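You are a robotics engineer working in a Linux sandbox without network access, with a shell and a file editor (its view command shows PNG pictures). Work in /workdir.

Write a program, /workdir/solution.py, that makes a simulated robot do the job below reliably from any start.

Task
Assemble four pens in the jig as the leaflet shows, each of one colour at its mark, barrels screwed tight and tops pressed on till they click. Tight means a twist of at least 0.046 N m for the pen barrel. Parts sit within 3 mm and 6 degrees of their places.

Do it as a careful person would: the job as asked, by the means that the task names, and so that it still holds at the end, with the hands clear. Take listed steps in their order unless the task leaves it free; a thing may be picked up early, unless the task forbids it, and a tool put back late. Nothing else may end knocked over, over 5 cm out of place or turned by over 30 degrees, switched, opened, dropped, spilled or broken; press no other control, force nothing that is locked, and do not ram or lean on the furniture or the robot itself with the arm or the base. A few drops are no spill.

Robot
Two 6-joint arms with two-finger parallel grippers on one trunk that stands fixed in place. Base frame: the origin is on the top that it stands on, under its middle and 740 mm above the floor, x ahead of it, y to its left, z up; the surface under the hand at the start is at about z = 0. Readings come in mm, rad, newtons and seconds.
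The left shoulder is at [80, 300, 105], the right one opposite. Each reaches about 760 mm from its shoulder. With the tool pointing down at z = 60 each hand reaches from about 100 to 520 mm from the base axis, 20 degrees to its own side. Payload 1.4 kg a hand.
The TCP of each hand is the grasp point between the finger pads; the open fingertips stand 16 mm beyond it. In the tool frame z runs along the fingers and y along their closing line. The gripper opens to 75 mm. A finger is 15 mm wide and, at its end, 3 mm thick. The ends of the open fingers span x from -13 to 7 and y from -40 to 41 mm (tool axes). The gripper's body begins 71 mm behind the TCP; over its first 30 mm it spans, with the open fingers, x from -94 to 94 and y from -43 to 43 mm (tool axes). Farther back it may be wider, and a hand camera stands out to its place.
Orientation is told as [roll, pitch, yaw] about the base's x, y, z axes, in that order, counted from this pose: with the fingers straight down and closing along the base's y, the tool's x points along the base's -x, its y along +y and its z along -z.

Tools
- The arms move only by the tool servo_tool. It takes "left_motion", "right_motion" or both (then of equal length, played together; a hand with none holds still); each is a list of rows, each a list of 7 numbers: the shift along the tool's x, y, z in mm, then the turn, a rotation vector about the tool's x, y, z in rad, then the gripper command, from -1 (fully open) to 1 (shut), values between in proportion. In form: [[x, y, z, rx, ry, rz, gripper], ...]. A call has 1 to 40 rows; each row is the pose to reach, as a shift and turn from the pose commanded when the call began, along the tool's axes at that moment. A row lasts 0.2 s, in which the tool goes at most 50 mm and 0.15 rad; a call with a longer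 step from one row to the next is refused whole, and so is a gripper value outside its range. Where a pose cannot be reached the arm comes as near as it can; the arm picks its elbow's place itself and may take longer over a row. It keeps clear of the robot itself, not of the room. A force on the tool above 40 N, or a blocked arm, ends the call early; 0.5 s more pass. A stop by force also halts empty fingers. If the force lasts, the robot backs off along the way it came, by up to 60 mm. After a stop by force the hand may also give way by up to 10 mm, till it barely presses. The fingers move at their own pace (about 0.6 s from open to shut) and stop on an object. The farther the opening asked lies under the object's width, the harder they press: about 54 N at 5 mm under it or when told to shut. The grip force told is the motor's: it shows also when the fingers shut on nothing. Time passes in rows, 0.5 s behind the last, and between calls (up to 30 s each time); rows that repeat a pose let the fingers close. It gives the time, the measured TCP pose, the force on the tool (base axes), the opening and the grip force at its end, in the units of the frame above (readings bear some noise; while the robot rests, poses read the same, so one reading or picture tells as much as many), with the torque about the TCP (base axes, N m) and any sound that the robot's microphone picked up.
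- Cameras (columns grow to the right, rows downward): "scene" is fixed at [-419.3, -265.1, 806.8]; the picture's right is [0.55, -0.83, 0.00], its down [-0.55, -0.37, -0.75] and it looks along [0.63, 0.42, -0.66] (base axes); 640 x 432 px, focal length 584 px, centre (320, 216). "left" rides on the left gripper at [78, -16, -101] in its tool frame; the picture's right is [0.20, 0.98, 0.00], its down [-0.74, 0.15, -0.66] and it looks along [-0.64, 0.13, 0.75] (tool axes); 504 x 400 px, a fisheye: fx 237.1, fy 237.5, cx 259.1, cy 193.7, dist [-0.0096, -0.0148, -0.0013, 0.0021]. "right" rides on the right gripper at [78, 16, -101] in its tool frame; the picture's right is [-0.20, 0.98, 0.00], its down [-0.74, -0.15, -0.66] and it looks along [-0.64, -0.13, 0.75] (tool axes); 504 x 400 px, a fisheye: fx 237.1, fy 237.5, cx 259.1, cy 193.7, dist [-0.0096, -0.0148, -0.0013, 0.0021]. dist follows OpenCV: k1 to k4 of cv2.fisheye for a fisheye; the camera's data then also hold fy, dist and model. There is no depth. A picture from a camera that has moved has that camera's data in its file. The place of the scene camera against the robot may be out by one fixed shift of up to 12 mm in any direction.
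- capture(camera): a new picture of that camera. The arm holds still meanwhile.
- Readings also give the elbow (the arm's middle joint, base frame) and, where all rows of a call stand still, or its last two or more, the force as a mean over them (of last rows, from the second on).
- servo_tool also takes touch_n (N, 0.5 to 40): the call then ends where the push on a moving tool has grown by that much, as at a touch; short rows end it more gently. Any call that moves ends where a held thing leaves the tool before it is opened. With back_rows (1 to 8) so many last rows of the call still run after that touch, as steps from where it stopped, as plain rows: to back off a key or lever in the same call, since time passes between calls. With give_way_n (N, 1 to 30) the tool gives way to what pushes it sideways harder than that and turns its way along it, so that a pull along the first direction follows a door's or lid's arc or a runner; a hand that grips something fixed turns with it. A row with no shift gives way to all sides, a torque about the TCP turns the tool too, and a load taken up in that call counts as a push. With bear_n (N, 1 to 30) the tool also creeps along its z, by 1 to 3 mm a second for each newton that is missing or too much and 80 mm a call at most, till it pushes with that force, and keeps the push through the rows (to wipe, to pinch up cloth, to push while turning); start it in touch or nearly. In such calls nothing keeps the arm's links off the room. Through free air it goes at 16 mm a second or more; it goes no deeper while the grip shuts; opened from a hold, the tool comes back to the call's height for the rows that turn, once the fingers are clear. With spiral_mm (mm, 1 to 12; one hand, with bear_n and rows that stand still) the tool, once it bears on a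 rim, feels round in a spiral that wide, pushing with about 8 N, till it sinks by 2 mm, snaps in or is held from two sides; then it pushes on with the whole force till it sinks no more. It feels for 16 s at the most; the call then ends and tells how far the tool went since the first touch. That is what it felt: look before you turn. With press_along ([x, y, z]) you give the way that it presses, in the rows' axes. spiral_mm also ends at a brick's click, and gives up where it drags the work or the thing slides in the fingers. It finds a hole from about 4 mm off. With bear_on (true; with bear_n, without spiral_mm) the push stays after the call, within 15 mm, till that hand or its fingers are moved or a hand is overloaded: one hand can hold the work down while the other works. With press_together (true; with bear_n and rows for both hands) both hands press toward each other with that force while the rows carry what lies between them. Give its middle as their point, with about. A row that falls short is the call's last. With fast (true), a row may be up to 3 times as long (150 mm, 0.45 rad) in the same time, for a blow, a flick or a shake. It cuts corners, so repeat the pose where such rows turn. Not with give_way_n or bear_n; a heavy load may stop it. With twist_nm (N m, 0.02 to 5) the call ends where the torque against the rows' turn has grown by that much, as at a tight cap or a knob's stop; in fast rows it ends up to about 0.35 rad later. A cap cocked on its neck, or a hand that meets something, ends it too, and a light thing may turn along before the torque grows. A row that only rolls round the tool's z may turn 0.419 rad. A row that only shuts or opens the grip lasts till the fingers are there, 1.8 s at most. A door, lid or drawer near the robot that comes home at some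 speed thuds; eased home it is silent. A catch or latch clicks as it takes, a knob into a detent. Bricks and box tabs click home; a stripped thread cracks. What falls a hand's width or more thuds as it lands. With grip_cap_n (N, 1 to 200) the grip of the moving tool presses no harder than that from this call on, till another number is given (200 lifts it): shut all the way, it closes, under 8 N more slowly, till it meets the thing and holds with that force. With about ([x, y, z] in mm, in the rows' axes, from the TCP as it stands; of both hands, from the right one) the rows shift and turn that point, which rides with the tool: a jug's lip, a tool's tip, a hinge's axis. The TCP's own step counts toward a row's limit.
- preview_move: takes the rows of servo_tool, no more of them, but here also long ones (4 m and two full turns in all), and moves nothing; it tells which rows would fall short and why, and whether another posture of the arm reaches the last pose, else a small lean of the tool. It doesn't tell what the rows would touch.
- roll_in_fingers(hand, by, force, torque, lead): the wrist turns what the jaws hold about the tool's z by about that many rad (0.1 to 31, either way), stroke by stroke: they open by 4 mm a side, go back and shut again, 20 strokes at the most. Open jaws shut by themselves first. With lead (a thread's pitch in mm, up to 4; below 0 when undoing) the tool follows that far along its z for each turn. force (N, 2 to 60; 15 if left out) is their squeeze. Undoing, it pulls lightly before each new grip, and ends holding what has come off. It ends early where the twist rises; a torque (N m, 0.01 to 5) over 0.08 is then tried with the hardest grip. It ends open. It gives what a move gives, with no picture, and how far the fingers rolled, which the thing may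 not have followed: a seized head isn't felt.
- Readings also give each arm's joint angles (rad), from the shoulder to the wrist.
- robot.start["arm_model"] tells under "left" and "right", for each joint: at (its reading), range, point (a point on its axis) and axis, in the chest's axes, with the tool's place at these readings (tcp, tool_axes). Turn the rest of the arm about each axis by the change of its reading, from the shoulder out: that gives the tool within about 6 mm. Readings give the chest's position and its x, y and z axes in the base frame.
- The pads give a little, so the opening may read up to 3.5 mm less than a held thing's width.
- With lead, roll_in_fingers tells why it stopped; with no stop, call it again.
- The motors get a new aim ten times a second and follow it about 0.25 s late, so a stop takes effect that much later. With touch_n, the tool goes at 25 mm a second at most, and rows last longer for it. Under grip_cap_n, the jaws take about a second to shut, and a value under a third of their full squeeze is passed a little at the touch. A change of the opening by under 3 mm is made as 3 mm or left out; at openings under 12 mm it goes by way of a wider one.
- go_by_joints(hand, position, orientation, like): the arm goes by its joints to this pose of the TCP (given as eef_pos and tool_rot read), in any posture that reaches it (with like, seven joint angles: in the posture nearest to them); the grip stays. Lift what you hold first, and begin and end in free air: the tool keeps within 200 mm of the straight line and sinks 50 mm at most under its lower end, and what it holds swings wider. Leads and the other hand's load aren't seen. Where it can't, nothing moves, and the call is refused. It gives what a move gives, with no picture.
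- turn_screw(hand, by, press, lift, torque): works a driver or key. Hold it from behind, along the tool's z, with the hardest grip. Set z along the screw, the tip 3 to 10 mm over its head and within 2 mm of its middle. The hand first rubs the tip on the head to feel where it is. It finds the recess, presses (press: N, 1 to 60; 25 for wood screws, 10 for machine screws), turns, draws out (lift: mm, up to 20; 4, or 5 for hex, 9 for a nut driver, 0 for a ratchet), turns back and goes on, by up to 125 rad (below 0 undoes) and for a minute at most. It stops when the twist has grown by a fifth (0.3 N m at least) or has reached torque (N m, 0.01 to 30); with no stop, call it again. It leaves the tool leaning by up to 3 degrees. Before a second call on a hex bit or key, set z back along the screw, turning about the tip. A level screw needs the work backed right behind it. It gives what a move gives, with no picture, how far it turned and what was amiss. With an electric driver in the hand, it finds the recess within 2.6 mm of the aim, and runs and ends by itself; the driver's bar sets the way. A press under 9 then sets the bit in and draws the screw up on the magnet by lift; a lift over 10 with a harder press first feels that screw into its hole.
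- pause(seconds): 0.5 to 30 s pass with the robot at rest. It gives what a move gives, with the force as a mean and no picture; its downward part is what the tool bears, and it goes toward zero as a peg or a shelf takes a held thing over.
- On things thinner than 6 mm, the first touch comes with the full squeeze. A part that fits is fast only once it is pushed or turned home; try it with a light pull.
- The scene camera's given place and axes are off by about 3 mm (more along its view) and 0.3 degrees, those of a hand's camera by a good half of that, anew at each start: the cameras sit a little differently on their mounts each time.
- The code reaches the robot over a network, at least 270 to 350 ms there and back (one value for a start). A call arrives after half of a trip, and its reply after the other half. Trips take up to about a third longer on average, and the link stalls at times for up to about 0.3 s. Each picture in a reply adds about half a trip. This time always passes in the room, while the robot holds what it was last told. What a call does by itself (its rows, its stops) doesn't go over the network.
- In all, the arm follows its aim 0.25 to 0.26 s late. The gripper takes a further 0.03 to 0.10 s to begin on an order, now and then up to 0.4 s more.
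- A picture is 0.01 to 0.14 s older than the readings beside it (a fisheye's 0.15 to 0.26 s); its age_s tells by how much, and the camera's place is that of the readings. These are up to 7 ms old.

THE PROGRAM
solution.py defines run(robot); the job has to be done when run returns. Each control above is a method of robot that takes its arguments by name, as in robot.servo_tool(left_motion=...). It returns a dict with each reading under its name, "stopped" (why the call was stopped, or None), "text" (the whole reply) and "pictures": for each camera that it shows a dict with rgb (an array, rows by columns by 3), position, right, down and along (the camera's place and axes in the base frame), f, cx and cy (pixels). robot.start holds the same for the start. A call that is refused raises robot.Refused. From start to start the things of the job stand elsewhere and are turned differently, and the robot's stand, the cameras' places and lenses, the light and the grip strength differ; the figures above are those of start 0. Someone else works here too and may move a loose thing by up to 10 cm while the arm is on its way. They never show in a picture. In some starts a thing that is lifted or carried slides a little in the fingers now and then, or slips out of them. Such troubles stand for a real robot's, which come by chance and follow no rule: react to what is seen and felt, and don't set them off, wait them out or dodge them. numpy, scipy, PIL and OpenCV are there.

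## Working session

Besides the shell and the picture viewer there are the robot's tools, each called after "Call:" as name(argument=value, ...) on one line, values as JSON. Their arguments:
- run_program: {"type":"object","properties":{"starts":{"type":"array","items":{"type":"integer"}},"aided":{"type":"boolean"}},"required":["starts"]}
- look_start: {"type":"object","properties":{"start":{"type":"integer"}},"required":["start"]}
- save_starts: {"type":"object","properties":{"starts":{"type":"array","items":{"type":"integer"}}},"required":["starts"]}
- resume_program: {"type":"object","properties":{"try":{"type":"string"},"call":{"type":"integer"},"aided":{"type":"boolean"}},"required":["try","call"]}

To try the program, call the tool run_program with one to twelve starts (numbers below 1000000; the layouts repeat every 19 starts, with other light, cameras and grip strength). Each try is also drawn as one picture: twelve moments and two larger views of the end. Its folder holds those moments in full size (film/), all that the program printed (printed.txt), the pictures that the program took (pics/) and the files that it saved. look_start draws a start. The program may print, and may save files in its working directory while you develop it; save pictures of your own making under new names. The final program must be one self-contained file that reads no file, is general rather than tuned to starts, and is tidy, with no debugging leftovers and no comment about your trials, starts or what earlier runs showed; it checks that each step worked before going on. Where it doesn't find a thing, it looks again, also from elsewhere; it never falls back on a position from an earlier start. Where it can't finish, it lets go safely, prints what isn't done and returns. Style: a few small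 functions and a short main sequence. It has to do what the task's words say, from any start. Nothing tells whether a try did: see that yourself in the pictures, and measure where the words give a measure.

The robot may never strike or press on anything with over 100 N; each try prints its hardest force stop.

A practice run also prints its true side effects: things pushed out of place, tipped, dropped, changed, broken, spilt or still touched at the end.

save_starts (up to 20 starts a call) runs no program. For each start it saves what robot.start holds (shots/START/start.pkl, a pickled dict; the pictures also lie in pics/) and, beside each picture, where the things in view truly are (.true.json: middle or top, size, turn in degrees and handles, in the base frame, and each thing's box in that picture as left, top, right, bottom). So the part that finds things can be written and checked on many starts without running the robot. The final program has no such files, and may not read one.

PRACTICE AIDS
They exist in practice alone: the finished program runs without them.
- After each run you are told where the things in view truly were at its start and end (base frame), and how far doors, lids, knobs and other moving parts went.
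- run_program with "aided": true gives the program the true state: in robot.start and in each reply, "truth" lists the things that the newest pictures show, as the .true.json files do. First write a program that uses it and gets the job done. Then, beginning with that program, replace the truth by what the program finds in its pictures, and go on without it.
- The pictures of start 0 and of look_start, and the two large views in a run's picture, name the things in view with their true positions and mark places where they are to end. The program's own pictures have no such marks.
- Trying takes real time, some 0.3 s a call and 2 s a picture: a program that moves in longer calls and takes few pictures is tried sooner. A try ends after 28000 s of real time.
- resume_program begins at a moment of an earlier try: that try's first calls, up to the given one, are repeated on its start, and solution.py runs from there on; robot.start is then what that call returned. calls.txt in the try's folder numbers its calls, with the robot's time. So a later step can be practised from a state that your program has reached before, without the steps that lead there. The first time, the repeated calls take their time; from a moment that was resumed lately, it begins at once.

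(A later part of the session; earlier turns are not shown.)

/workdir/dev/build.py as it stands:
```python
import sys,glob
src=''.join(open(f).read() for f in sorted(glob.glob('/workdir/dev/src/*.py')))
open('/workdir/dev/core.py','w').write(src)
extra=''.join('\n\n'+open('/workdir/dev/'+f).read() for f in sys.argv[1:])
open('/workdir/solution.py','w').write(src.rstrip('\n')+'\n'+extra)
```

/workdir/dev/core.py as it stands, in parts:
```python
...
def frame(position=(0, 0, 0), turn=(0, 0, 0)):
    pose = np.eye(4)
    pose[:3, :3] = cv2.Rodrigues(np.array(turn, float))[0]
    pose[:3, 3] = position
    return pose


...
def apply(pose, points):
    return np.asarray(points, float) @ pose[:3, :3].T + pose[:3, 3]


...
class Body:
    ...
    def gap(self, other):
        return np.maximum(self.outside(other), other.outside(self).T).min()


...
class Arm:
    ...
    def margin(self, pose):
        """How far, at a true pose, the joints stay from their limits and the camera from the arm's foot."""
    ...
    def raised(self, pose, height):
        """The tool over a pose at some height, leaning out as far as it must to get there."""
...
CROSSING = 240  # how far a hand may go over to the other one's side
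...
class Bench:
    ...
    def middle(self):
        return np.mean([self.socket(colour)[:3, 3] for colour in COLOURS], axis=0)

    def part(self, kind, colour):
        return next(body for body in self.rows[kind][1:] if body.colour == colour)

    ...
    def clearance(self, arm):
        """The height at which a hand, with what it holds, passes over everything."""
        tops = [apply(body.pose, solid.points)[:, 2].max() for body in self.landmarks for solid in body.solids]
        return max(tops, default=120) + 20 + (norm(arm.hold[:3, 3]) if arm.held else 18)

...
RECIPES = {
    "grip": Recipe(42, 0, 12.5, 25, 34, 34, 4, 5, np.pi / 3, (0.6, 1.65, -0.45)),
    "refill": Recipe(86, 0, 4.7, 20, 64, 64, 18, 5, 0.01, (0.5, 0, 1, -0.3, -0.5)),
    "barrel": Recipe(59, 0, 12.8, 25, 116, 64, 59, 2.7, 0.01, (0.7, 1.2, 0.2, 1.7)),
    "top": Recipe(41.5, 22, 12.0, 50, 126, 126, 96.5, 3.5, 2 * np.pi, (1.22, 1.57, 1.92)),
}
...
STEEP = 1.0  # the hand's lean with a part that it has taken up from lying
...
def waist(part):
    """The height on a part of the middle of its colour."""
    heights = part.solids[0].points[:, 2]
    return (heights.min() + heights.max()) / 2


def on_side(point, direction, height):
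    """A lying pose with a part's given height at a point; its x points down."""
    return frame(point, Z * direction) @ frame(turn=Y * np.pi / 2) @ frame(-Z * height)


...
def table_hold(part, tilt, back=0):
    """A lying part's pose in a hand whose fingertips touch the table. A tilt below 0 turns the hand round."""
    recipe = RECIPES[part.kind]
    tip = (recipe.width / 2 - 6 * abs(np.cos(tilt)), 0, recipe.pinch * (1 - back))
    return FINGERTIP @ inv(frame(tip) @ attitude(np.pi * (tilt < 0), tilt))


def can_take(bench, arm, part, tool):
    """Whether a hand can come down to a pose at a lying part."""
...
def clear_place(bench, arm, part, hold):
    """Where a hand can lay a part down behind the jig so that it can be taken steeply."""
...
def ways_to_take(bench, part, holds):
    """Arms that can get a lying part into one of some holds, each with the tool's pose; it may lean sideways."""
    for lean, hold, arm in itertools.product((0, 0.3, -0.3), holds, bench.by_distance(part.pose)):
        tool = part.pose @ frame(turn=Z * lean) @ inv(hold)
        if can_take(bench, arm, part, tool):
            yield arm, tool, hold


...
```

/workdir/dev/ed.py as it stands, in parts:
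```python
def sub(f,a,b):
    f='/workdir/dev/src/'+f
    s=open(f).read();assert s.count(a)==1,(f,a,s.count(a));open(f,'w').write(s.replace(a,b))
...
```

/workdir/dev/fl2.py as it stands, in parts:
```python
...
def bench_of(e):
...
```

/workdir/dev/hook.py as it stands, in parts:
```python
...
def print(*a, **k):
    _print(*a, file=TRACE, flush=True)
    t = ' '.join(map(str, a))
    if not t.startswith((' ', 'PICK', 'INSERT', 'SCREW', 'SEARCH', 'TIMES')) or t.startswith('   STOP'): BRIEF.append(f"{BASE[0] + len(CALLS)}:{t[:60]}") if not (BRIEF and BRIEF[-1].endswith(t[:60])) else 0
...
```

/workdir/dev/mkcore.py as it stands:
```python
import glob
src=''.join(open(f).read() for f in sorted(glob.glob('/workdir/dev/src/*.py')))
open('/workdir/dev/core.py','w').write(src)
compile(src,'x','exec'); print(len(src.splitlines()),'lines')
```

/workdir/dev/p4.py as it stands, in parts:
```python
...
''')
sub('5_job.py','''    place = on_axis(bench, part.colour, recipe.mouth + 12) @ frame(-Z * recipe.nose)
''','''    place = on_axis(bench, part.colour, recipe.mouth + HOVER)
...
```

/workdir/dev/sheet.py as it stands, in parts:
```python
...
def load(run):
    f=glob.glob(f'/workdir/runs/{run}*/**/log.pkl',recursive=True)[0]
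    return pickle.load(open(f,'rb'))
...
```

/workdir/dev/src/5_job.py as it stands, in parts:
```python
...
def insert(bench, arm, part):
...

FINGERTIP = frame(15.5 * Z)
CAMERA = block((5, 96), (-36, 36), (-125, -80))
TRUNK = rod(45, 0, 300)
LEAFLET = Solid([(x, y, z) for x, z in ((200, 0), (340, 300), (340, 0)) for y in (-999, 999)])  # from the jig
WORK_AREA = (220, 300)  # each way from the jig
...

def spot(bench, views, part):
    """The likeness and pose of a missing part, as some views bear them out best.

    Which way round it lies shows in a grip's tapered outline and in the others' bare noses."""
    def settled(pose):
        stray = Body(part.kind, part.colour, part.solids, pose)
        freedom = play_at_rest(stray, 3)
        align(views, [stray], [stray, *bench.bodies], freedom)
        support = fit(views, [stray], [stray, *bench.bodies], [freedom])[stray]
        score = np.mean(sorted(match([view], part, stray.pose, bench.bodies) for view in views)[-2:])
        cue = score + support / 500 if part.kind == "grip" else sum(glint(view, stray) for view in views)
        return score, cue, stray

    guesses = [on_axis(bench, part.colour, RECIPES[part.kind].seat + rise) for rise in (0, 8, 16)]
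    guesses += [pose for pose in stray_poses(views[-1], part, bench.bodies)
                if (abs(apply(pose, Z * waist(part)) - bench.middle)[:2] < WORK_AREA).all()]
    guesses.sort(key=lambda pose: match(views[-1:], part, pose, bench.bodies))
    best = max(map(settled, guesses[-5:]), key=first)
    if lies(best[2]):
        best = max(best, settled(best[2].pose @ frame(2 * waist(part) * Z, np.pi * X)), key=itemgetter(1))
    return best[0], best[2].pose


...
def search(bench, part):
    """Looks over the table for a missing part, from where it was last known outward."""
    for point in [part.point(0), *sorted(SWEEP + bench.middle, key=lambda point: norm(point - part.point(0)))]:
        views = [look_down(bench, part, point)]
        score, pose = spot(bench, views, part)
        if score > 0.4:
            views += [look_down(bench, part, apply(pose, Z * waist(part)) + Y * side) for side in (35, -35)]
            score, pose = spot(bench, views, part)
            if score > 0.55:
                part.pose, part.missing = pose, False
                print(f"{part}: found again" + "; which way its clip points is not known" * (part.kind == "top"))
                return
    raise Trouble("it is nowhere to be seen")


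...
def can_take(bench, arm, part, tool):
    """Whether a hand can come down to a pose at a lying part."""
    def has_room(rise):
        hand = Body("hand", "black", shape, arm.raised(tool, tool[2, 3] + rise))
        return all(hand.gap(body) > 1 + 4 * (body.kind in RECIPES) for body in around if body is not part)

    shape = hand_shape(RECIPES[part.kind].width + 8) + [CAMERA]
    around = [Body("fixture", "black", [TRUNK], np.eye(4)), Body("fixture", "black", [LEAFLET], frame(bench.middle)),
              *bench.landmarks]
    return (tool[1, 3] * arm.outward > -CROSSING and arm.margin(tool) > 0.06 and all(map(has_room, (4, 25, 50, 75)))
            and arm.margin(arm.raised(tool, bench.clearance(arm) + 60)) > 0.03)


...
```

```bash
cd /workdir/dev; cat fl2.py | head -40; cp -r src src_036
cat > /tmp/fix.py <<'EOF'
import sys; sys.path.insert(0,'/workdir/dev')
from ed import *
sub('5_job.py','''    return (tool[1, 3] * arm.outward > -CROSSING and arm.margin(tool) > 0.06 and all(map(has_room, (4, 25, 50, 75)))
            and arm.margin(arm.raised(tool, bench.clearance(arm) + 60)) > 0.03)
''','''    crossing = -(apply(tool, [(0, 0, 0), WRIST])[:, 1] * arm.outward).min()
    return (crossing < LOW_CROSSING and arm.margin(tool) > 0.06 and all(map(has_room, (4, 25, 50, 75)))
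            and arm.margin(arm.raised(tool, bench.clearance(arm) + 60)) > 0.03)
''')
sub('5_job.py','''FINGERTIP = frame(15.5 * Z)
''','''FINGERTIP = frame(15.5 * Z)
WRIST = -190 * Z
LOW_CROSSING = 140  # how far a hand and its wrist may go over to the other side when down at the table
''')
sub('5_job.py','''def spot(bench, views, part):
''','''def spot(bench, views, part, hints=()):
''')
sub('5_job.py','''    best = max(map(settled, guesses[-5:]), key=first)
''','''    best = max(map(settled, [*guesses[-5:], *hints]), key=first)
''')
sub('5_job.py','''            score, pose = spot(bench, views, part)
            if score > 0.55:''','''            score, pose = spot(bench, views, part, [pose])
            if score > 0.55:''')
EOF
python3 /tmp/fix.py; python3 mkcore.py; grep -n "spot" exp_fall.py exp_fall2.py; ls /workdir/runs | grep ^036
```

```text
from fl1 import *
exec(open('hook.py').read().split('class Spy')[0].replace("open('trace.txt', 'w')","sys.stdout"))
import builtins; print=builtins.print
def bench_of(e):
    b = Bench.__new__(Bench); b.rows = {}
    for row, kind, c, p in e['bodies']:
        b.rows.setdefault(row, []).append(Body(kind, c, FIXTURES[row] if kind == 'fixture' else SHAPES[kind], p.copy()))
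    b.pens = {c: [] for c in COLOURS}; b.wobbles={c: [] for c in COLOURS}
    b.arms = []
    for d in e['arms']:
        a = Arm.__new__(Arm); vars(a).update(d); a.reply = {}; a.held=None; b.arms.append(a)
    return b
def full_hand(pose,opening):
    return Body('hand','black',hand_shape(opening)+[block((5,96),(-36,36),(-125,-80))],pose)
if __name__=='__main__':
  seen=set()
  for s,colour,kind,E,T in cases():
    b=bench_of(E[0]); key=tuple((b.socket('blue')[:2,3]/25).round())
    if key in seen: continue
    seen.add(key); print(s,b.socket('blue')[:2,3])
    for arm in b.arms:
      for colour in ('blue','black'):
        for tilt in (55,65,80,-55):
            line=''
            for h in range(-180,180,10):
                pose=frame(b.socket(colour)[:3,3]+Z*125)@attitude(np.radians(h),np.radians(tilt))@inv(PINCH)
                m=min(arm.margin(pose),arm.margin(frame(-50*Z)@pose))
                line+='#' if m>0.15 else '+' if m>0.05 else '|' if h%90==0 else '.'
            print(arm.side.ljust(5),colour.ljust(5),f'{tilt:4d}',line)
1508 lines
exp_fall.py:31:trace('spot', after=lambda r, b, views, part: print('  spot', len(views), round(r[0], 2), pose_text(part, r[1])))
exp_fall2.py:43:trace('spot', after=lambda r, b, views, part: print('  spot', len(views), round(r[0], 2), pose_text(part, r[1])))
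036_start11
036_start13
036_start14
036_start16
036_start22
036_start3
036_start8
036_start9
```

```bash
cd /workdir/dev; sed -i "s/lambda r, b, views, part: print('  spot'/lambda r, b, views, part, *a: print('  spot'/" exp_fall.py exp_fall2.py
cat > fl19.py <<'EOF'
from fl2 import *
import core, multiprocessing as mp
def job(a):
    d,lim=a
    core.LOW_CROSSING=lim; globals()['LOW_CROSSING']=lim
    can_take.__globals__['LOW_CROSSING']=lim
    e=pickle.load(open(d+'/log.pkl','rb'))['log'][0]
    b=bench_of(e); rng=np.random.default_rng(1); out=[]
    while len(out)<24:
        kind=('grip','refill','barrel')[len(out)%3]; part=b.part(kind,'red'); keep=part.pose
        p=np.r_[b.middle[:2]+rng.uniform((-110,-230),(130,230)),RECIPES[kind].width/2]
        part.pose=on_side(p,rng.uniform(-np.pi,np.pi),waist(part))
        if all(part.gap(o)>1 for o in b.landmarks if o is not part):
            r='-'
            if any(ways_to_take(b,part,[table_hold(part,STEEP)])): r='d'
            else:
                holds=[table_hold(part, tilt * side, back) for back in (0.3, 0.5, 0, 0.7) for tilt in (1.57, 1.3, 1.85, 1.0, 2.15) for side in (1, -1)]
                for arm,tool,hold in ways_to_take(b,part,holds):
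                    try: place=clear_place(b,arm,part,hold); r='s'; break
                    except Trouble: r='n'
            out.append(r)
        part.pose=keep
    return d.split('/')[-1],lim,b.middle.round(),''.join(out)
if __name__=='__main__':
    J=[(f'/workdir/runs/036_start{s}',lim) for s in (11,13,16,3) for lim in (400,140)]
    with mp.Pool(8) as P:
        for r in P.imap(job,J): print(*r,flush=True)
EOF
nproc; time OMP_NUM_THREADS=1 timeout 550 python3 fl19.py
```

```text
2
036_start11 400 [230.  17.   0.] sssdssssssssdsssssdsssss
036_start11 140 [230.  17.   0.] sssdssssssssdsssssdsssss
036_start13 400 [228.  70.   0.] sssssssssdsssssssdssssss
036_start13 140 [228.  70.   0.] sssssssssd-ssssssdssssss
036_start16 400 [279. -26.  -0.] sssdssssssssssssssdsssss
036_start16 140 [279. -26.  -0.] sssdssssssssssssssdsssss
036_start3 400 [183.  22.   0.] ssssssssssssssssssssssss
036_start3 140 [183.  22.   0.] sssssssss--sssssssssssss
real	2m20.730s
user	4m32.098s
sys	0m1.067s
```

```bash
cd /workdir/dev; python3 build.py hook.py exp_fall.py
```

```text
(no output)
```

Call:
run_program(starts=[3,8,9,11,13,14,16,22], aided=true)

```text
start 3: the program ran to its end; ended at 1774 s after 599 calls; force stops 1, the hardest at 40 N; side effects: none; picture: runs/037_start3/film.png
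truly, at the start (base frame, mm): pen grip middle [255.0, 205.0, 33.0], turned -90.0 degrees; ink refill middle [204.0, 264.0, 52.0], turned -90.0 degrees; ink refill middle [304.0, 264.0, 52.0], turned -90.0 degrees; pen grip middle [305.0, 205.0, 33.0], turned -70.0 degrees; ink refill middle [254.0, 264.0, 52.0], turned -90.0 degrees; pen barrel middle [305.0, -160.0, 38.0], turned -90.0 degrees; pen top middle [155.0, -232.0, 42.0], turned -90.0 degrees; pen barrel middle [205.0, -160.0, 38.0], turned -90.0 degrees; pen top middle [255.0, -232.0, 42.0], turned -90.0 degrees; pen barrel middle [255.0, -160.0, 38.0], turned -90.0 degrees; pen top middle [205.0, -232.0, 42.0], turned -90.0 degrees; pen barrel middle [155.0, -160.0, 38.0], turned -90.0 degrees; pen top middle [305.0, -232.0, 42.0], turned -90.0 degrees; large thumb nut middle [230.0, 430.0, 16.0], turned 90.0 degrees; leaflet middle [491.0, -51.0, 133.0], turned -87.0 degrees; large thumb nut middle [170.0, 430.0, 16.0], turned 90.0 degrees
truly, at the end (base frame, mm): pen grip middle [255.0, 207.0, 33.0], turned -90.0 degrees; ink refill middle [204.0, 264.0, 52.0], turned -90.0 degrees; pen grip middle [258.0, 34.0, 6.0], turned -151.0 degrees; ink refill middle [304.0, 264.0, 52.0], turned -90.0 degrees; pen grip middle [180.0, -8.0, 34.0], turned -86.0 degrees; pen grip middle [180.0, -64.0, 34.0], turned -30.0 degrees; ink refill middle [274.0, -69.0, 3.0], turned 161.0 degrees; pen barrel middle [305.0, -160.0, 38.0], turned -90.0 degrees; pen top middle [155.0, -232.0, 42.0], turned -90.0 degrees; pen barrel middle [205.0, -160.0, 38.0], turned -90.0 degrees; pen top middle [255.0, -232.0, 42.0], turned -90.0 degrees; pen barrel middle [180.0, -8.0, 94.0], turned -88.0 degrees; pen top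 middle [205.0, -232.0, 42.0], turned -90.0 degrees; pen barrel middle [155.0, -160.0, 38.0], turned -90.0 degrees; pen top middle [305.0, -232.0, 42.0], turned -90.0 degrees; large thumb nut middle [230.0, 430.0, 16.0], turned 90.0 degrees
28:DROP red grip [167. 152. 185.]; 28:red grip: let fall; 42:red grip: found again; 96:red grip: the right arm did not get through: out of reach; 185:FAILED red grip; 229:DROP black refill [280. 152. 229.]; 229:black refill: let fall; 245:black refill: found again; 274:black refill: it lies where the fingers cannot get at it; 307:black refill: found again; 316:black refill: it is not in the fingers; 355:   STOP servo_tool stopped in row 1 (left hand): the force o; 355:black refill: the left arm did not get through: stopped in r; 371:black refill: it is not in the fingers; 378:FAILED black refill; 449:   STOP servo_tool stopped in row 7 (left hand): the held th; 449:green grip: the left arm did not get through: stopped in row; 466:green grip: found again; 546:DROP green barrel [233. -81. 206.]; 546:green barrel: let fall; 560:green barrel: found again; 596:OK green barrel | real 1288

start 8: the program ran to its end; ended at 1051 s after 366 calls; force stops 0; side effects: none; picture: runs/037_start8/film.png
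truly, at the start (base frame, mm): pen grip middle [355.0, 155.0, 33.0], turned -90.0 degrees; ink refill middle [304.0, 214.0, 52.0], turned -90.0 degrees; pen grip middle [255.0, 155.0, 33.0], turned -80.0 degrees; ink refill middle [404.0, 214.0, 52.0], turned -90.0 degrees; pen grip middle [405.0, 155.0, 33.0], turned -70.0 degrees; ink refill middle [254.0, 214.0, 52.0], turned -90.0 degrees; pen grip middle [305.0, 155.0, 33.0], turned -60.0 degrees; ink refill middle [354.0, 214.0, 52.0], turned -90.0 degrees; pen barrel middle [405.0, -210.0, 38.0], turned -90.0 degrees; pen top middle [255.0, -282.0, 42.0], turned -90.0 degrees; pen barrel middle [305.0, -210.0, 38.0], turned -90.0 degrees; pen top middle [355.0, -282.0, 42.0], turned -90.0 degrees; pen barrel middle [355.0, -210.0, 38.0], turned -90.0 degrees; pen top middle [305.0, -282.0, 42.0], turned -90.0 degrees; pen barrel middle [255.0, -210.0, 38.0], turned -90.0 degrees; pen top middle [405.0, -282.0, 42.0], turned -90.0 degrees
truly, at the end (base frame, mm): pen grip middle [355.0, 155.0, 33.0], turned -90.0 degrees; ink refill middle [304.0, 214.0, 52.0], turned -90.0 degrees; pen grip middle [255.0, 155.0, 33.0], turned -80.0 degrees; ink refill middle [404.0, 214.0, 52.0], turned -90.0 degrees; pen grip middle [280.0, -58.0, 34.0], turned -29.0 degrees; ink refill middle [233.0, 49.0, 6.0], turned -138.0 degrees; pen grip middle [280.0, -114.0, 34.0], turned -90.0 degrees; pen barrel middle [405.0, -210.0, 38.0], turned -90.0 degrees; pen top middle [255.0, -282.0, 42.0], turned -90.0 degrees; pen barrel middle [305.0, -210.0, 38.0], turned -90.0 degrees; pen top middle [355.0, -282.0, 42.0], turned -90.0 degrees; pen barrel middle [355.0, -210.0, 38.0], turned -90.0 degrees; pen top middle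 [305.0, -282.0, 42.0], turned -90.0 degrees; pen barrel middle [282.0, -113.0, 94.0], turned 99.0 degrees; pen top middle [405.0, -282.0, 42.0], turned -90.0 degrees; large thumb nut middle [270.0, 380.0, 16.0], turned 90.0 degrees
42:DROP green grip [283. -65. 175.]; 42:green grip: let fall; 58:green grip: found again; 120:OK green grip; 134:DROP green refill [294. -30. 226.]; 134:green refill: let fall; 152:green refill: found again; 160:green refill: the right arm did not get through: out of reac; 207:FAILED green refill; 280:DROP black barrel [ 275. -175.  208.]; 280:black barrel: let fall; 302:black barrel: found again; 362:OK black barrel | real 743

start 9: the program ran to its end; ended at 1006 s after 337 calls; force stops 0; side effects: none; picture: runs/037_start9/film.png
truly, at the start (base frame, mm): pen grip middle [305.0, 205.0, 33.0], turned -90.0 degrees; ink refill middle [254.0, 264.0, 52.0], turned -90.0 degrees; pen grip middle [205.0, 205.0, 33.0], turned -80.0 degrees; ink refill middle [354.0, 264.0, 52.0], turned -90.0 degrees; pen grip middle [355.0, 205.0, 33.0], turned -70.0 degrees; ink refill middle [204.0, 264.0, 52.0], turned -90.0 degrees; pen grip middle [255.0, 205.0, 33.0], turned -60.0 degrees; ink refill middle [304.0, 264.0, 52.0], turned -90.0 degrees; pen barrel middle [355.0, -160.0, 38.0], turned -90.0 degrees; pen top middle [205.0, -232.0, 42.0], turned -90.0 degrees; pen barrel middle [255.0, -160.0, 38.0], turned -90.0 degrees; pen top middle [305.0, -232.0, 42.0], turned -90.0 degrees; pen barrel middle [305.0, -160.0, 38.0], turned -90.0 degrees; pen top middle [255.0, -232.0, 42.0], turned -90.0 degrees; pen barrel middle [205.0, -160.0, 38.0], turned -90.0 degrees; pen top middle [355.0, -232.0, 42.0],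 turned -90.0 degrees
truly, at the end (base frame, mm): pen grip middle [305.0, 205.0, 33.0], turned -90.0 degrees; ink refill middle [254.0, 264.0, 52.0], turned -90.0 degrees; pen grip middle [185.0, 172.0, 7.0], turned -97.0 degrees; ink refill middle [354.0, 264.0, 52.0], turned -90.0 degrees; pen grip middle [355.0, 205.0, 33.0], turned -70.0 degrees; ink refill middle [204.0, 264.0, 52.0], turned -90.0 degrees; pen grip middle [230.0, -64.0, 34.0], turned -88.0 degrees; pen barrel middle [355.0, -160.0, 38.0], turned -90.0 degrees; pen top middle [205.0, -232.0, 42.0], turned -90.0 degrees; pen barrel middle [255.0, -160.0, 38.0], turned -90.0 degrees; pen top middle [305.0, -232.0, 42.0], turned -90.0 degrees; pen barrel middle [305.0, -160.0, 38.0], turned -90.0 degrees; pen top middle [255.0, -232.0, 42.0], turned -90.0 degrees; pen barrel middle [231.0, -65.0, 94.0], turned 18.0 degrees; pen top middle [355.0, -232.0, 42.0], turned -90.0 degrees; large thumb nut middle [280.0, 430.0, 16.0], turned 90.0 degrees
26:DROP red grip [219. 141. 181.]; 26:red grip: let fall; 41:red grip: found again; 46:red grip: the left arm did not get through: out of reach; 79:FAILED red grip; 126:DROP black refill [317. 161. 225.]; 126:black refill: let fall; 141:black refill: found again; 147:black refill: it is not where it was seen; 158:black refill: found again; 234:OK black refill; 249:DROP black barrel [227. -88. 206.]; 249:black barrel: let fall; 264:black barrel: found again; 333:OK black barrel | real 692

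start 11: the program ran to its end; ended at 817 s after 287 calls; force stops 0; side effects: none; picture: runs/037_start11/film.png
truly, at the start (base frame, mm): pen grip middle [305.0, 205.0, 33.0], turned -90.0 degrees; ink refill middle [254.0, 264.0, 52.0], turned -90.0 degrees; pen grip middle [205.0, 205.0, 33.0], turned -80.0 degrees; ink refill middle [354.0, 264.0, 52.0], turned -90.0 degrees; pen grip middle [355.0, 205.0, 33.0], turned -70.0 degrees; ink refill middle [204.0, 264.0, 52.0], turned -90.0 degrees; pen grip middle [255.0, 205.0, 33.0], turned -60.0 degrees; ink refill middle [304.0, 264.0, 52.0], turned -90.0 degrees; pen barrel middle [355.0, -160.0, 38.0], turned -90.0 degrees; pen top middle [205.0, -232.0, 42.0], turned -90.0 degrees; pen barrel middle [255.0, -160.0, 38.0], turned -90.0 degrees; pen top middle [305.0, -232.0, 42.0], turned -90.0 degrees; pen barrel middle [305.0, -160.0, 38.0], turned -90.0 degrees; pen top middle [255.0, -232.0, 42.0], turned -90.0 degrees; pen barrel middle [205.0, -160.0, 38.0], turned -90.0 degrees; pen top middle [355.0, -232.0, 42.0], turned -90.0 degrees
truly, at the end (base frame, mm): pen grip middle [305.0, 205.0, 33.0], turned -90.0 degrees; ink refill middle [254.0, 264.0, 52.0], turned -90.0 degrees; pen grip middle [205.0, 205.0, 33.0], turned -80.0 degrees; ink refill middle [354.0, 264.0, 52.0], turned -90.0 degrees; pen grip middle [355.0, 205.0, 33.0], turned -70.0 degrees; ink refill middle [204.0, 264.0, 52.0], turned -90.0 degrees; pen grip middle [230.0, -64.0, 34.0], turned 150.0 degrees; ink refill middle [230.0, -63.0, 67.0], turned 38.0 degrees; pen barrel middle [355.0, -160.0, 38.0], turned -90.0 degrees; pen top middle [205.0, -232.0, 42.0], turned -90.0 degrees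; pen barrel middle [255.0, -160.0, 38.0], turned -90.0 degrees; pen top middle [305.0, -232.0, 42.0], turned -90.0 degrees; pen barrel middle [305.0, -160.0, 38.0], turned -90.0 degrees; pen top middle [255.0, -232.0, 42.0], turned -90.0 degrees; pen barrel middle [189.0, -116.0, 7.0], turned 53.0 degrees; pen top middle [355.0, -232.0, 42.0], turned -90.0 degrees
28:DROP black grip [277.  61. 183.]; 28:black grip: let fall; 43:black grip: found again; 100:OK black grip; 114:DROP black refill [325. 168. 225.]; 114:black refill: let fall; 130:black refill: found again; 209:OK black refill; 226:DROP black barrel [228. -70. 203.]; 226:black barrel: let fall; 241:black barrel: found again; 246:black barrel: the right arm did not get through: out of reac; 287:FAILED black barrel | real 567

start 13: the program ran to its end; ended at 978 s after 330 calls; force stops 0; side effects: none; picture: runs/037_start13/film.png
truly, at the start (base frame, mm): pen grip middle [305.0, 255.0, 33.0], turned -90.0 degrees; ink refill middle [254.0, 314.0, 52.0], turned -90.0 degrees; pen grip middle [205.0, 255.0, 33.0], turned -80.0 degrees; ink refill middle [354.0, 314.0, 52.0], turned -90.0 degrees; pen grip middle [355.0, 255.0, 33.0], turned -70.0 degrees; ink refill middle [204.0, 314.0, 52.0], turned -90.0 degrees; pen grip middle [255.0, 255.0, 33.0], turned -60.0 degrees; ink refill middle [304.0, 314.0, 52.0], turned -90.0 degrees; pen barrel middle [355.0, -110.0, 38.0], turned -90.0 degrees; pen top middle [205.0, -182.0, 42.0], turned -90.0 degrees; pen barrel middle [255.0, -110.0, 38.0], turned -90.0 degrees; pen top middle [305.0, -182.0, 42.0], turned -90.0 degrees; pen barrel middle [305.0, -110.0, 38.0], turned -90.0 degrees; pen top middle [255.0, -182.0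, 42.0], turned -90.0 degrees; pen barrel middle [205.0, -110.0, 38.0], turned -90.0 degrees; pen top middle [355.0, -182.0, 42.0], turned -90.0 degrees
truly, at the end (base frame, mm): pen grip middle [230.0, 154.0, 34.0], turned -89.0 degrees; pen grip middle [227.0, 192.0, 6.0], turned 174.0 degrees; ink refill middle [354.0, 314.0, 52.0], turned -90.0 degrees; pen grip middle [355.0, 255.0, 33.0], turned -70.0 degrees; ink refill middle [204.0, 314.0, 52.0], turned -90.0 degrees; pen grip middle [255.0, 255.0, 33.0], turned -60.0 degrees; ink refill middle [304.0, 314.0, 52.0], turned -90.0 degrees; pen barrel middle [230.0, 154.0, 94.0], turned -113.0 degrees; pen top middle [205.0, -182.0, 42.0], turned -90.0 degrees; pen barrel middle [255.0, -110.0, 38.0], turned -90.0 degrees; pen top middle [305.0, -182.0, 42.0], turned -90.0 degrees; pen barrel middle [305.0, -110.0, 38.0], turned -90.0 degrees; pen top middle [255.0, -182.0, 42.0], turned -90.0 degrees; pen barrel middle [205.0, -110.0, 38.0], turned -90.0 degrees; pen top middle [355.0, -182.0, 42.0], turned -90.0 degrees; large thumb nut middle [220.0, 480.0, 16.0], turned 90.0 degrees
30:DROP red grip [229. 114. 178.]; 30:red grip: let fall; 44:red grip: found again; 47:red grip: the left arm did not get through: out of reach; 80:FAILED red grip; 127:DROP blue refill [235. 162. 216.]; 127:blue refill: let fall; 143:blue refill: found again; 206:OK blue refill; 224:DROP blue barrel [237. 144. 209.]; 224:blue barrel: let fall; 237:blue barrel: found again; 296:blue barrel: the left arm did not get through: out of reach; 326:OK blue barrel | real 698

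start 14: the program ran to its end; ended at 985 s after 315 calls; force stops 0; side effects: none; picture: runs/037_start14/film.png
truly, at the start (base frame, mm): pen grip middle [305.0, 205.0, 33.0], turned -90.0 degrees; ink refill middle [254.0, 264.0, 52.0], turned -90.0 degrees; pen grip middle [205.0, 205.0, 33.0], turned -80.0 degrees; ink refill middle [354.0, 264.0, 52.0], turned -90.0 degrees; pen grip middle [355.0, 205.0, 33.0], turned -70.0 degrees; pen grip middle [255.0, 205.0, 33.0], turned -60.0 degrees; ink refill middle [304.0, 264.0, 52.0], turned -90.0 degrees; pen barrel middle [355.0, -160.0, 38.0], turned -90.0 degrees; pen top middle [205.0, -232.0, 42.0], turned -90.0 degrees; pen barrel middle [255.0, -160.0, 38.0], turned -90.0 degrees; pen top middle [305.0, -232.0, 42.0], turned -90.0 degrees; pen barrel middle [305.0, -160.0, 38.0], turned -90.0 degrees; pen top middle [255.0, -232.0, 42.0], turned -90.0 degrees; pen barrel middle [205.0, -160.0, 38.0], turned -90.0 degrees; pen top middle [355.0, -232.0, 42.0], turned -90.0 degrees; large thumb nut middle [280.0, 430.0, 16.0], turned 90.0 degrees
truly, at the end (base frame, mm): pen grip middle [305.0, 205.0, 33.0], turned -90.0 degrees; pen grip middle [205.0, 205.0, 33.0], turned -80.0 degrees; pen grip middle [230.0, -8.0, 34.0], turned 30.0 degrees; pen grip middle [255.0, 205.0, 33.0], turned -60.0 degrees; pen barrel middle [355.0, -160.0, 38.0], turned -90.0 degrees; pen top middle [205.0, -232.0, 42.0], turned -90.0 degrees; pen barrel middle [255.0, -160.0, 38.0], turned -90.0 degrees; pen top middle [305.0, -232.0, 42.0], turned -90.0 degrees; pen barrel middle [230.0, -8.0, 94.0], turned 86.0 degrees; pen top middle [255.0, -232.0, 42.0], turned -90.0 degrees;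 pen barrel middle [205.0, -160.0, 38.0], turned -90.0 degrees; pen top middle [355.0, -232.0, 42.0], turned -90.0 degrees; leaflet middle [529.0, -8.0, 133.0], turned -92.0 degrees; clamp bar middle [410.0, 650.0, 22.0], turned -90.0 degrees
28:DROP green grip [333. 111. 174.]; 28:green grip: let fall; 43:green grip: found again; 103:OK green grip; 123:DROP green refill [235. 231. 231.]; 123:green refill: let fall; 139:green refill: found again; 200:OK green refill; 225:DROP green barrel [281. -72. 206.]; 225:green barrel: let fall; 239:green barrel: found again; 311:OK green barrel | real 670

start 16: the program ran to its end; ended at 962 s after 314 calls; force stops 0; side effects: none; picture: runs/037_start16/film.png
truly, at the start (base frame, mm): pen grip middle [355.0, 155.0, 33.0], turned -90.0 degrees; ink refill middle [304.0, 214.0, 52.0], turned -90.0 degrees; pen grip middle [255.0, 155.0, 33.0], turned -80.0 degrees; ink refill middle [404.0, 214.0, 52.0], turned -90.0 degrees; pen grip middle [405.0, 155.0, 33.0], turned -70.0 degrees; ink refill middle [254.0, 214.0, 52.0], turned -90.0 degrees; pen grip middle [305.0, 155.0, 33.0], turned -60.0 degrees; ink refill middle [354.0, 214.0, 52.0], turned -90.0 degrees; pen barrel middle [405.0, -210.0, 38.0], turned -90.0 degrees; pen top middle [255.0, -282.0, 42.0], turned -90.0 degrees; pen barrel middle [305.0, -210.0, 38.0], turned -90.0 degrees; pen top middle [355.0, -282.0, 42.0], turned -90.0 degrees; pen barrel middle [355.0, -210.0, 38.0], turned -90.0 degrees; pen top middle [305.0, -282.0, 42.0], turned -90.0 degrees; pen barrel middle [255.0, -210.0, 38.0], turned -90.0 degrees; pen top middle [405.0, -282.0, 42.0], turned -90.0 degrees
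truly, at the end (base frame, mm): pen grip middle [355.0, 155.0, 33.0], turned -90.0 degrees; pen grip middle [255.0, 155.0, 33.0], turned -80.0 degrees; ink refill middle [404.0, 214.0, 52.0], turned -90.0 degrees; pen grip middle [405.0, 155.0, 33.0], turned -70.0 degrees; ink refill middle [254.0, 214.0, 52.0], turned -90.0 degrees; pen grip middle [280.0, -114.0, 34.0], turned -150.0 degrees; pen barrel middle [405.0, -210.0, 38.0], turned -90.0 degrees; pen top middle [255.0, -282.0, 42.0], turned -90.0 degrees; pen barrel middle [305.0, -210.0, 38.0], turned -90.0 degrees; pen top middle [355.0, -282.0, 42.0], turned -90.0 degrees; pen barrel middle [355.0, -210.0, 38.0], turned -90.0 degrees; pen top middle [305.0, -282.0, 42.0], turned -90.0 degrees; pen barrel middle [281.0, -114.0, 94.0], turned 104.0 degrees; pen top middle [405.0, -282.0, 42.0], turned -90.0 degrees; large thumb nut middle [270.0, 380.0, 16.0], turned 90.0 degrees; large thumb nut middle [330.0, 380.0, 16.0], turned 90.0 degrees
33:DROP black grip [323.  67. 182.]; 33:black grip: let fall; 47:black grip: found again; 57:black grip: it is not where it was seen; 71:black grip: found again; 102:black grip: it lies where the fingers cannot get at it; 133:black grip: found again; 162:OK black grip; 174:DROP black refill [356.  42. 229.]; 174:black refill: let fall; 189:black refill: found again; 217:OK black refill; 231:DROP black barrel [ 279. -149.  205.]; 231:black barrel: let fall; 247:black barrel: found again; 310:OK black barrel | real 674

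start 22: the program ran to its end; ended at 856 s after 305 calls; force stops 0; side effects: none; picture: runs/037_start22/film.png
truly, at the start (base frame, mm): pen grip middle [255.0, 205.0, 33.0], turned -90.0 degrees; pen grip middle [155.0, 205.0, 33.0], turned -80.0 degrees; ink refill middle [304.0, 264.0, 52.0], turned -90.0 degrees; pen grip middle [305.0, 205.0, 33.0], turned -70.0 degrees; pen grip middle [205.0, 205.0, 33.0], turned -60.0 degrees; ink refill middle [254.0, 264.0, 52.0], turned -90.0 degrees; pen barrel middle [305.0, -160.0, 38.0], turned -90.0 degrees; pen barrel middle [205.0, -160.0, 38.0], turned -90.0 degrees; pen top middle [255.0, -232.0, 42.0], turned -90.0 degrees; pen barrel middle [255.0, -160.0, 38.0], turned -90.0 degrees; pen top middle [205.0, -232.0, 42.0], turned -90.0 degrees; pen barrel middle [155.0, -160.0, 38.0], turned -90.0 degrees; pen top middle [305.0, -232.0, 42.0], turned -90.0 degrees; large thumb nut middle [230.0, 430.0, 16.0], turned 90.0 degrees; leaflet middle [491.0, -51.0, 133.0], turned -87.0 degrees; large thumb nut middle [170.0, 430.0, 16.0], turned 90.0 degrees
truly, at the end (base frame, mm): pen grip middle [255.0, 205.0, 33.0], turned -90.0 degrees; ink refill middle [204.0, 264.0, 52.0], turned -90.0 degrees; pen grip middle [155.0, 205.0, 33.0], turned -80.0 degrees; ink refill middle [304.0, 264.0, 52.0], turned -90.0 degrees; pen grip middle [305.0, 205.0, 33.0], turned -70.0 degrees; ink refill middle [154.0, 264.0, 52.0], turned -90.0 degrees; pen grip middle [180.0, -64.0, 34.0], turned 90.0 degrees; ink refill middle [179.0, -63.0, 67.0], turned -45.0 degrees; pen barrel middle [305.0, -160.0, 38.0], turned -90.0 degrees; pen top middle [155.0, -232.0, 42.0], turned -90.0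 degrees; pen barrel middle [205.0, -160.0, 38.0], turned -90.0 degrees; pen top middle [255.0, -232.0, 42.0], turned -90.0 degrees; pen barrel middle [255.0, -160.0, 38.0], turned -90.0 degrees; pen top middle [205.0, -232.0, 42.0], turned -90.0 degrees; pen barrel middle [111.0, -209.0, 7.0], turned 164.0 degrees; pen top middle [305.0, -232.0, 42.0], turned -90.0 degrees
28:DROP black grip [208.   8. 189.]; 28:black grip: let fall; 43:black grip: found again; 99:OK black grip; 119:DROP black refill [185. -62. 216.]; 119:black refill: let fall; 141:black refill: found again; 175:black refill: it is not where it was seen; 203:black refill: found again; 258:OK black refill; 272:DROP black barrel [185. -59. 204.]; 272:black barrel: let fall; 288:black barrel: found again; 288:black barrel: it lies where the fingers cannot get at it; 305:FAILED black barrel | real 641
```

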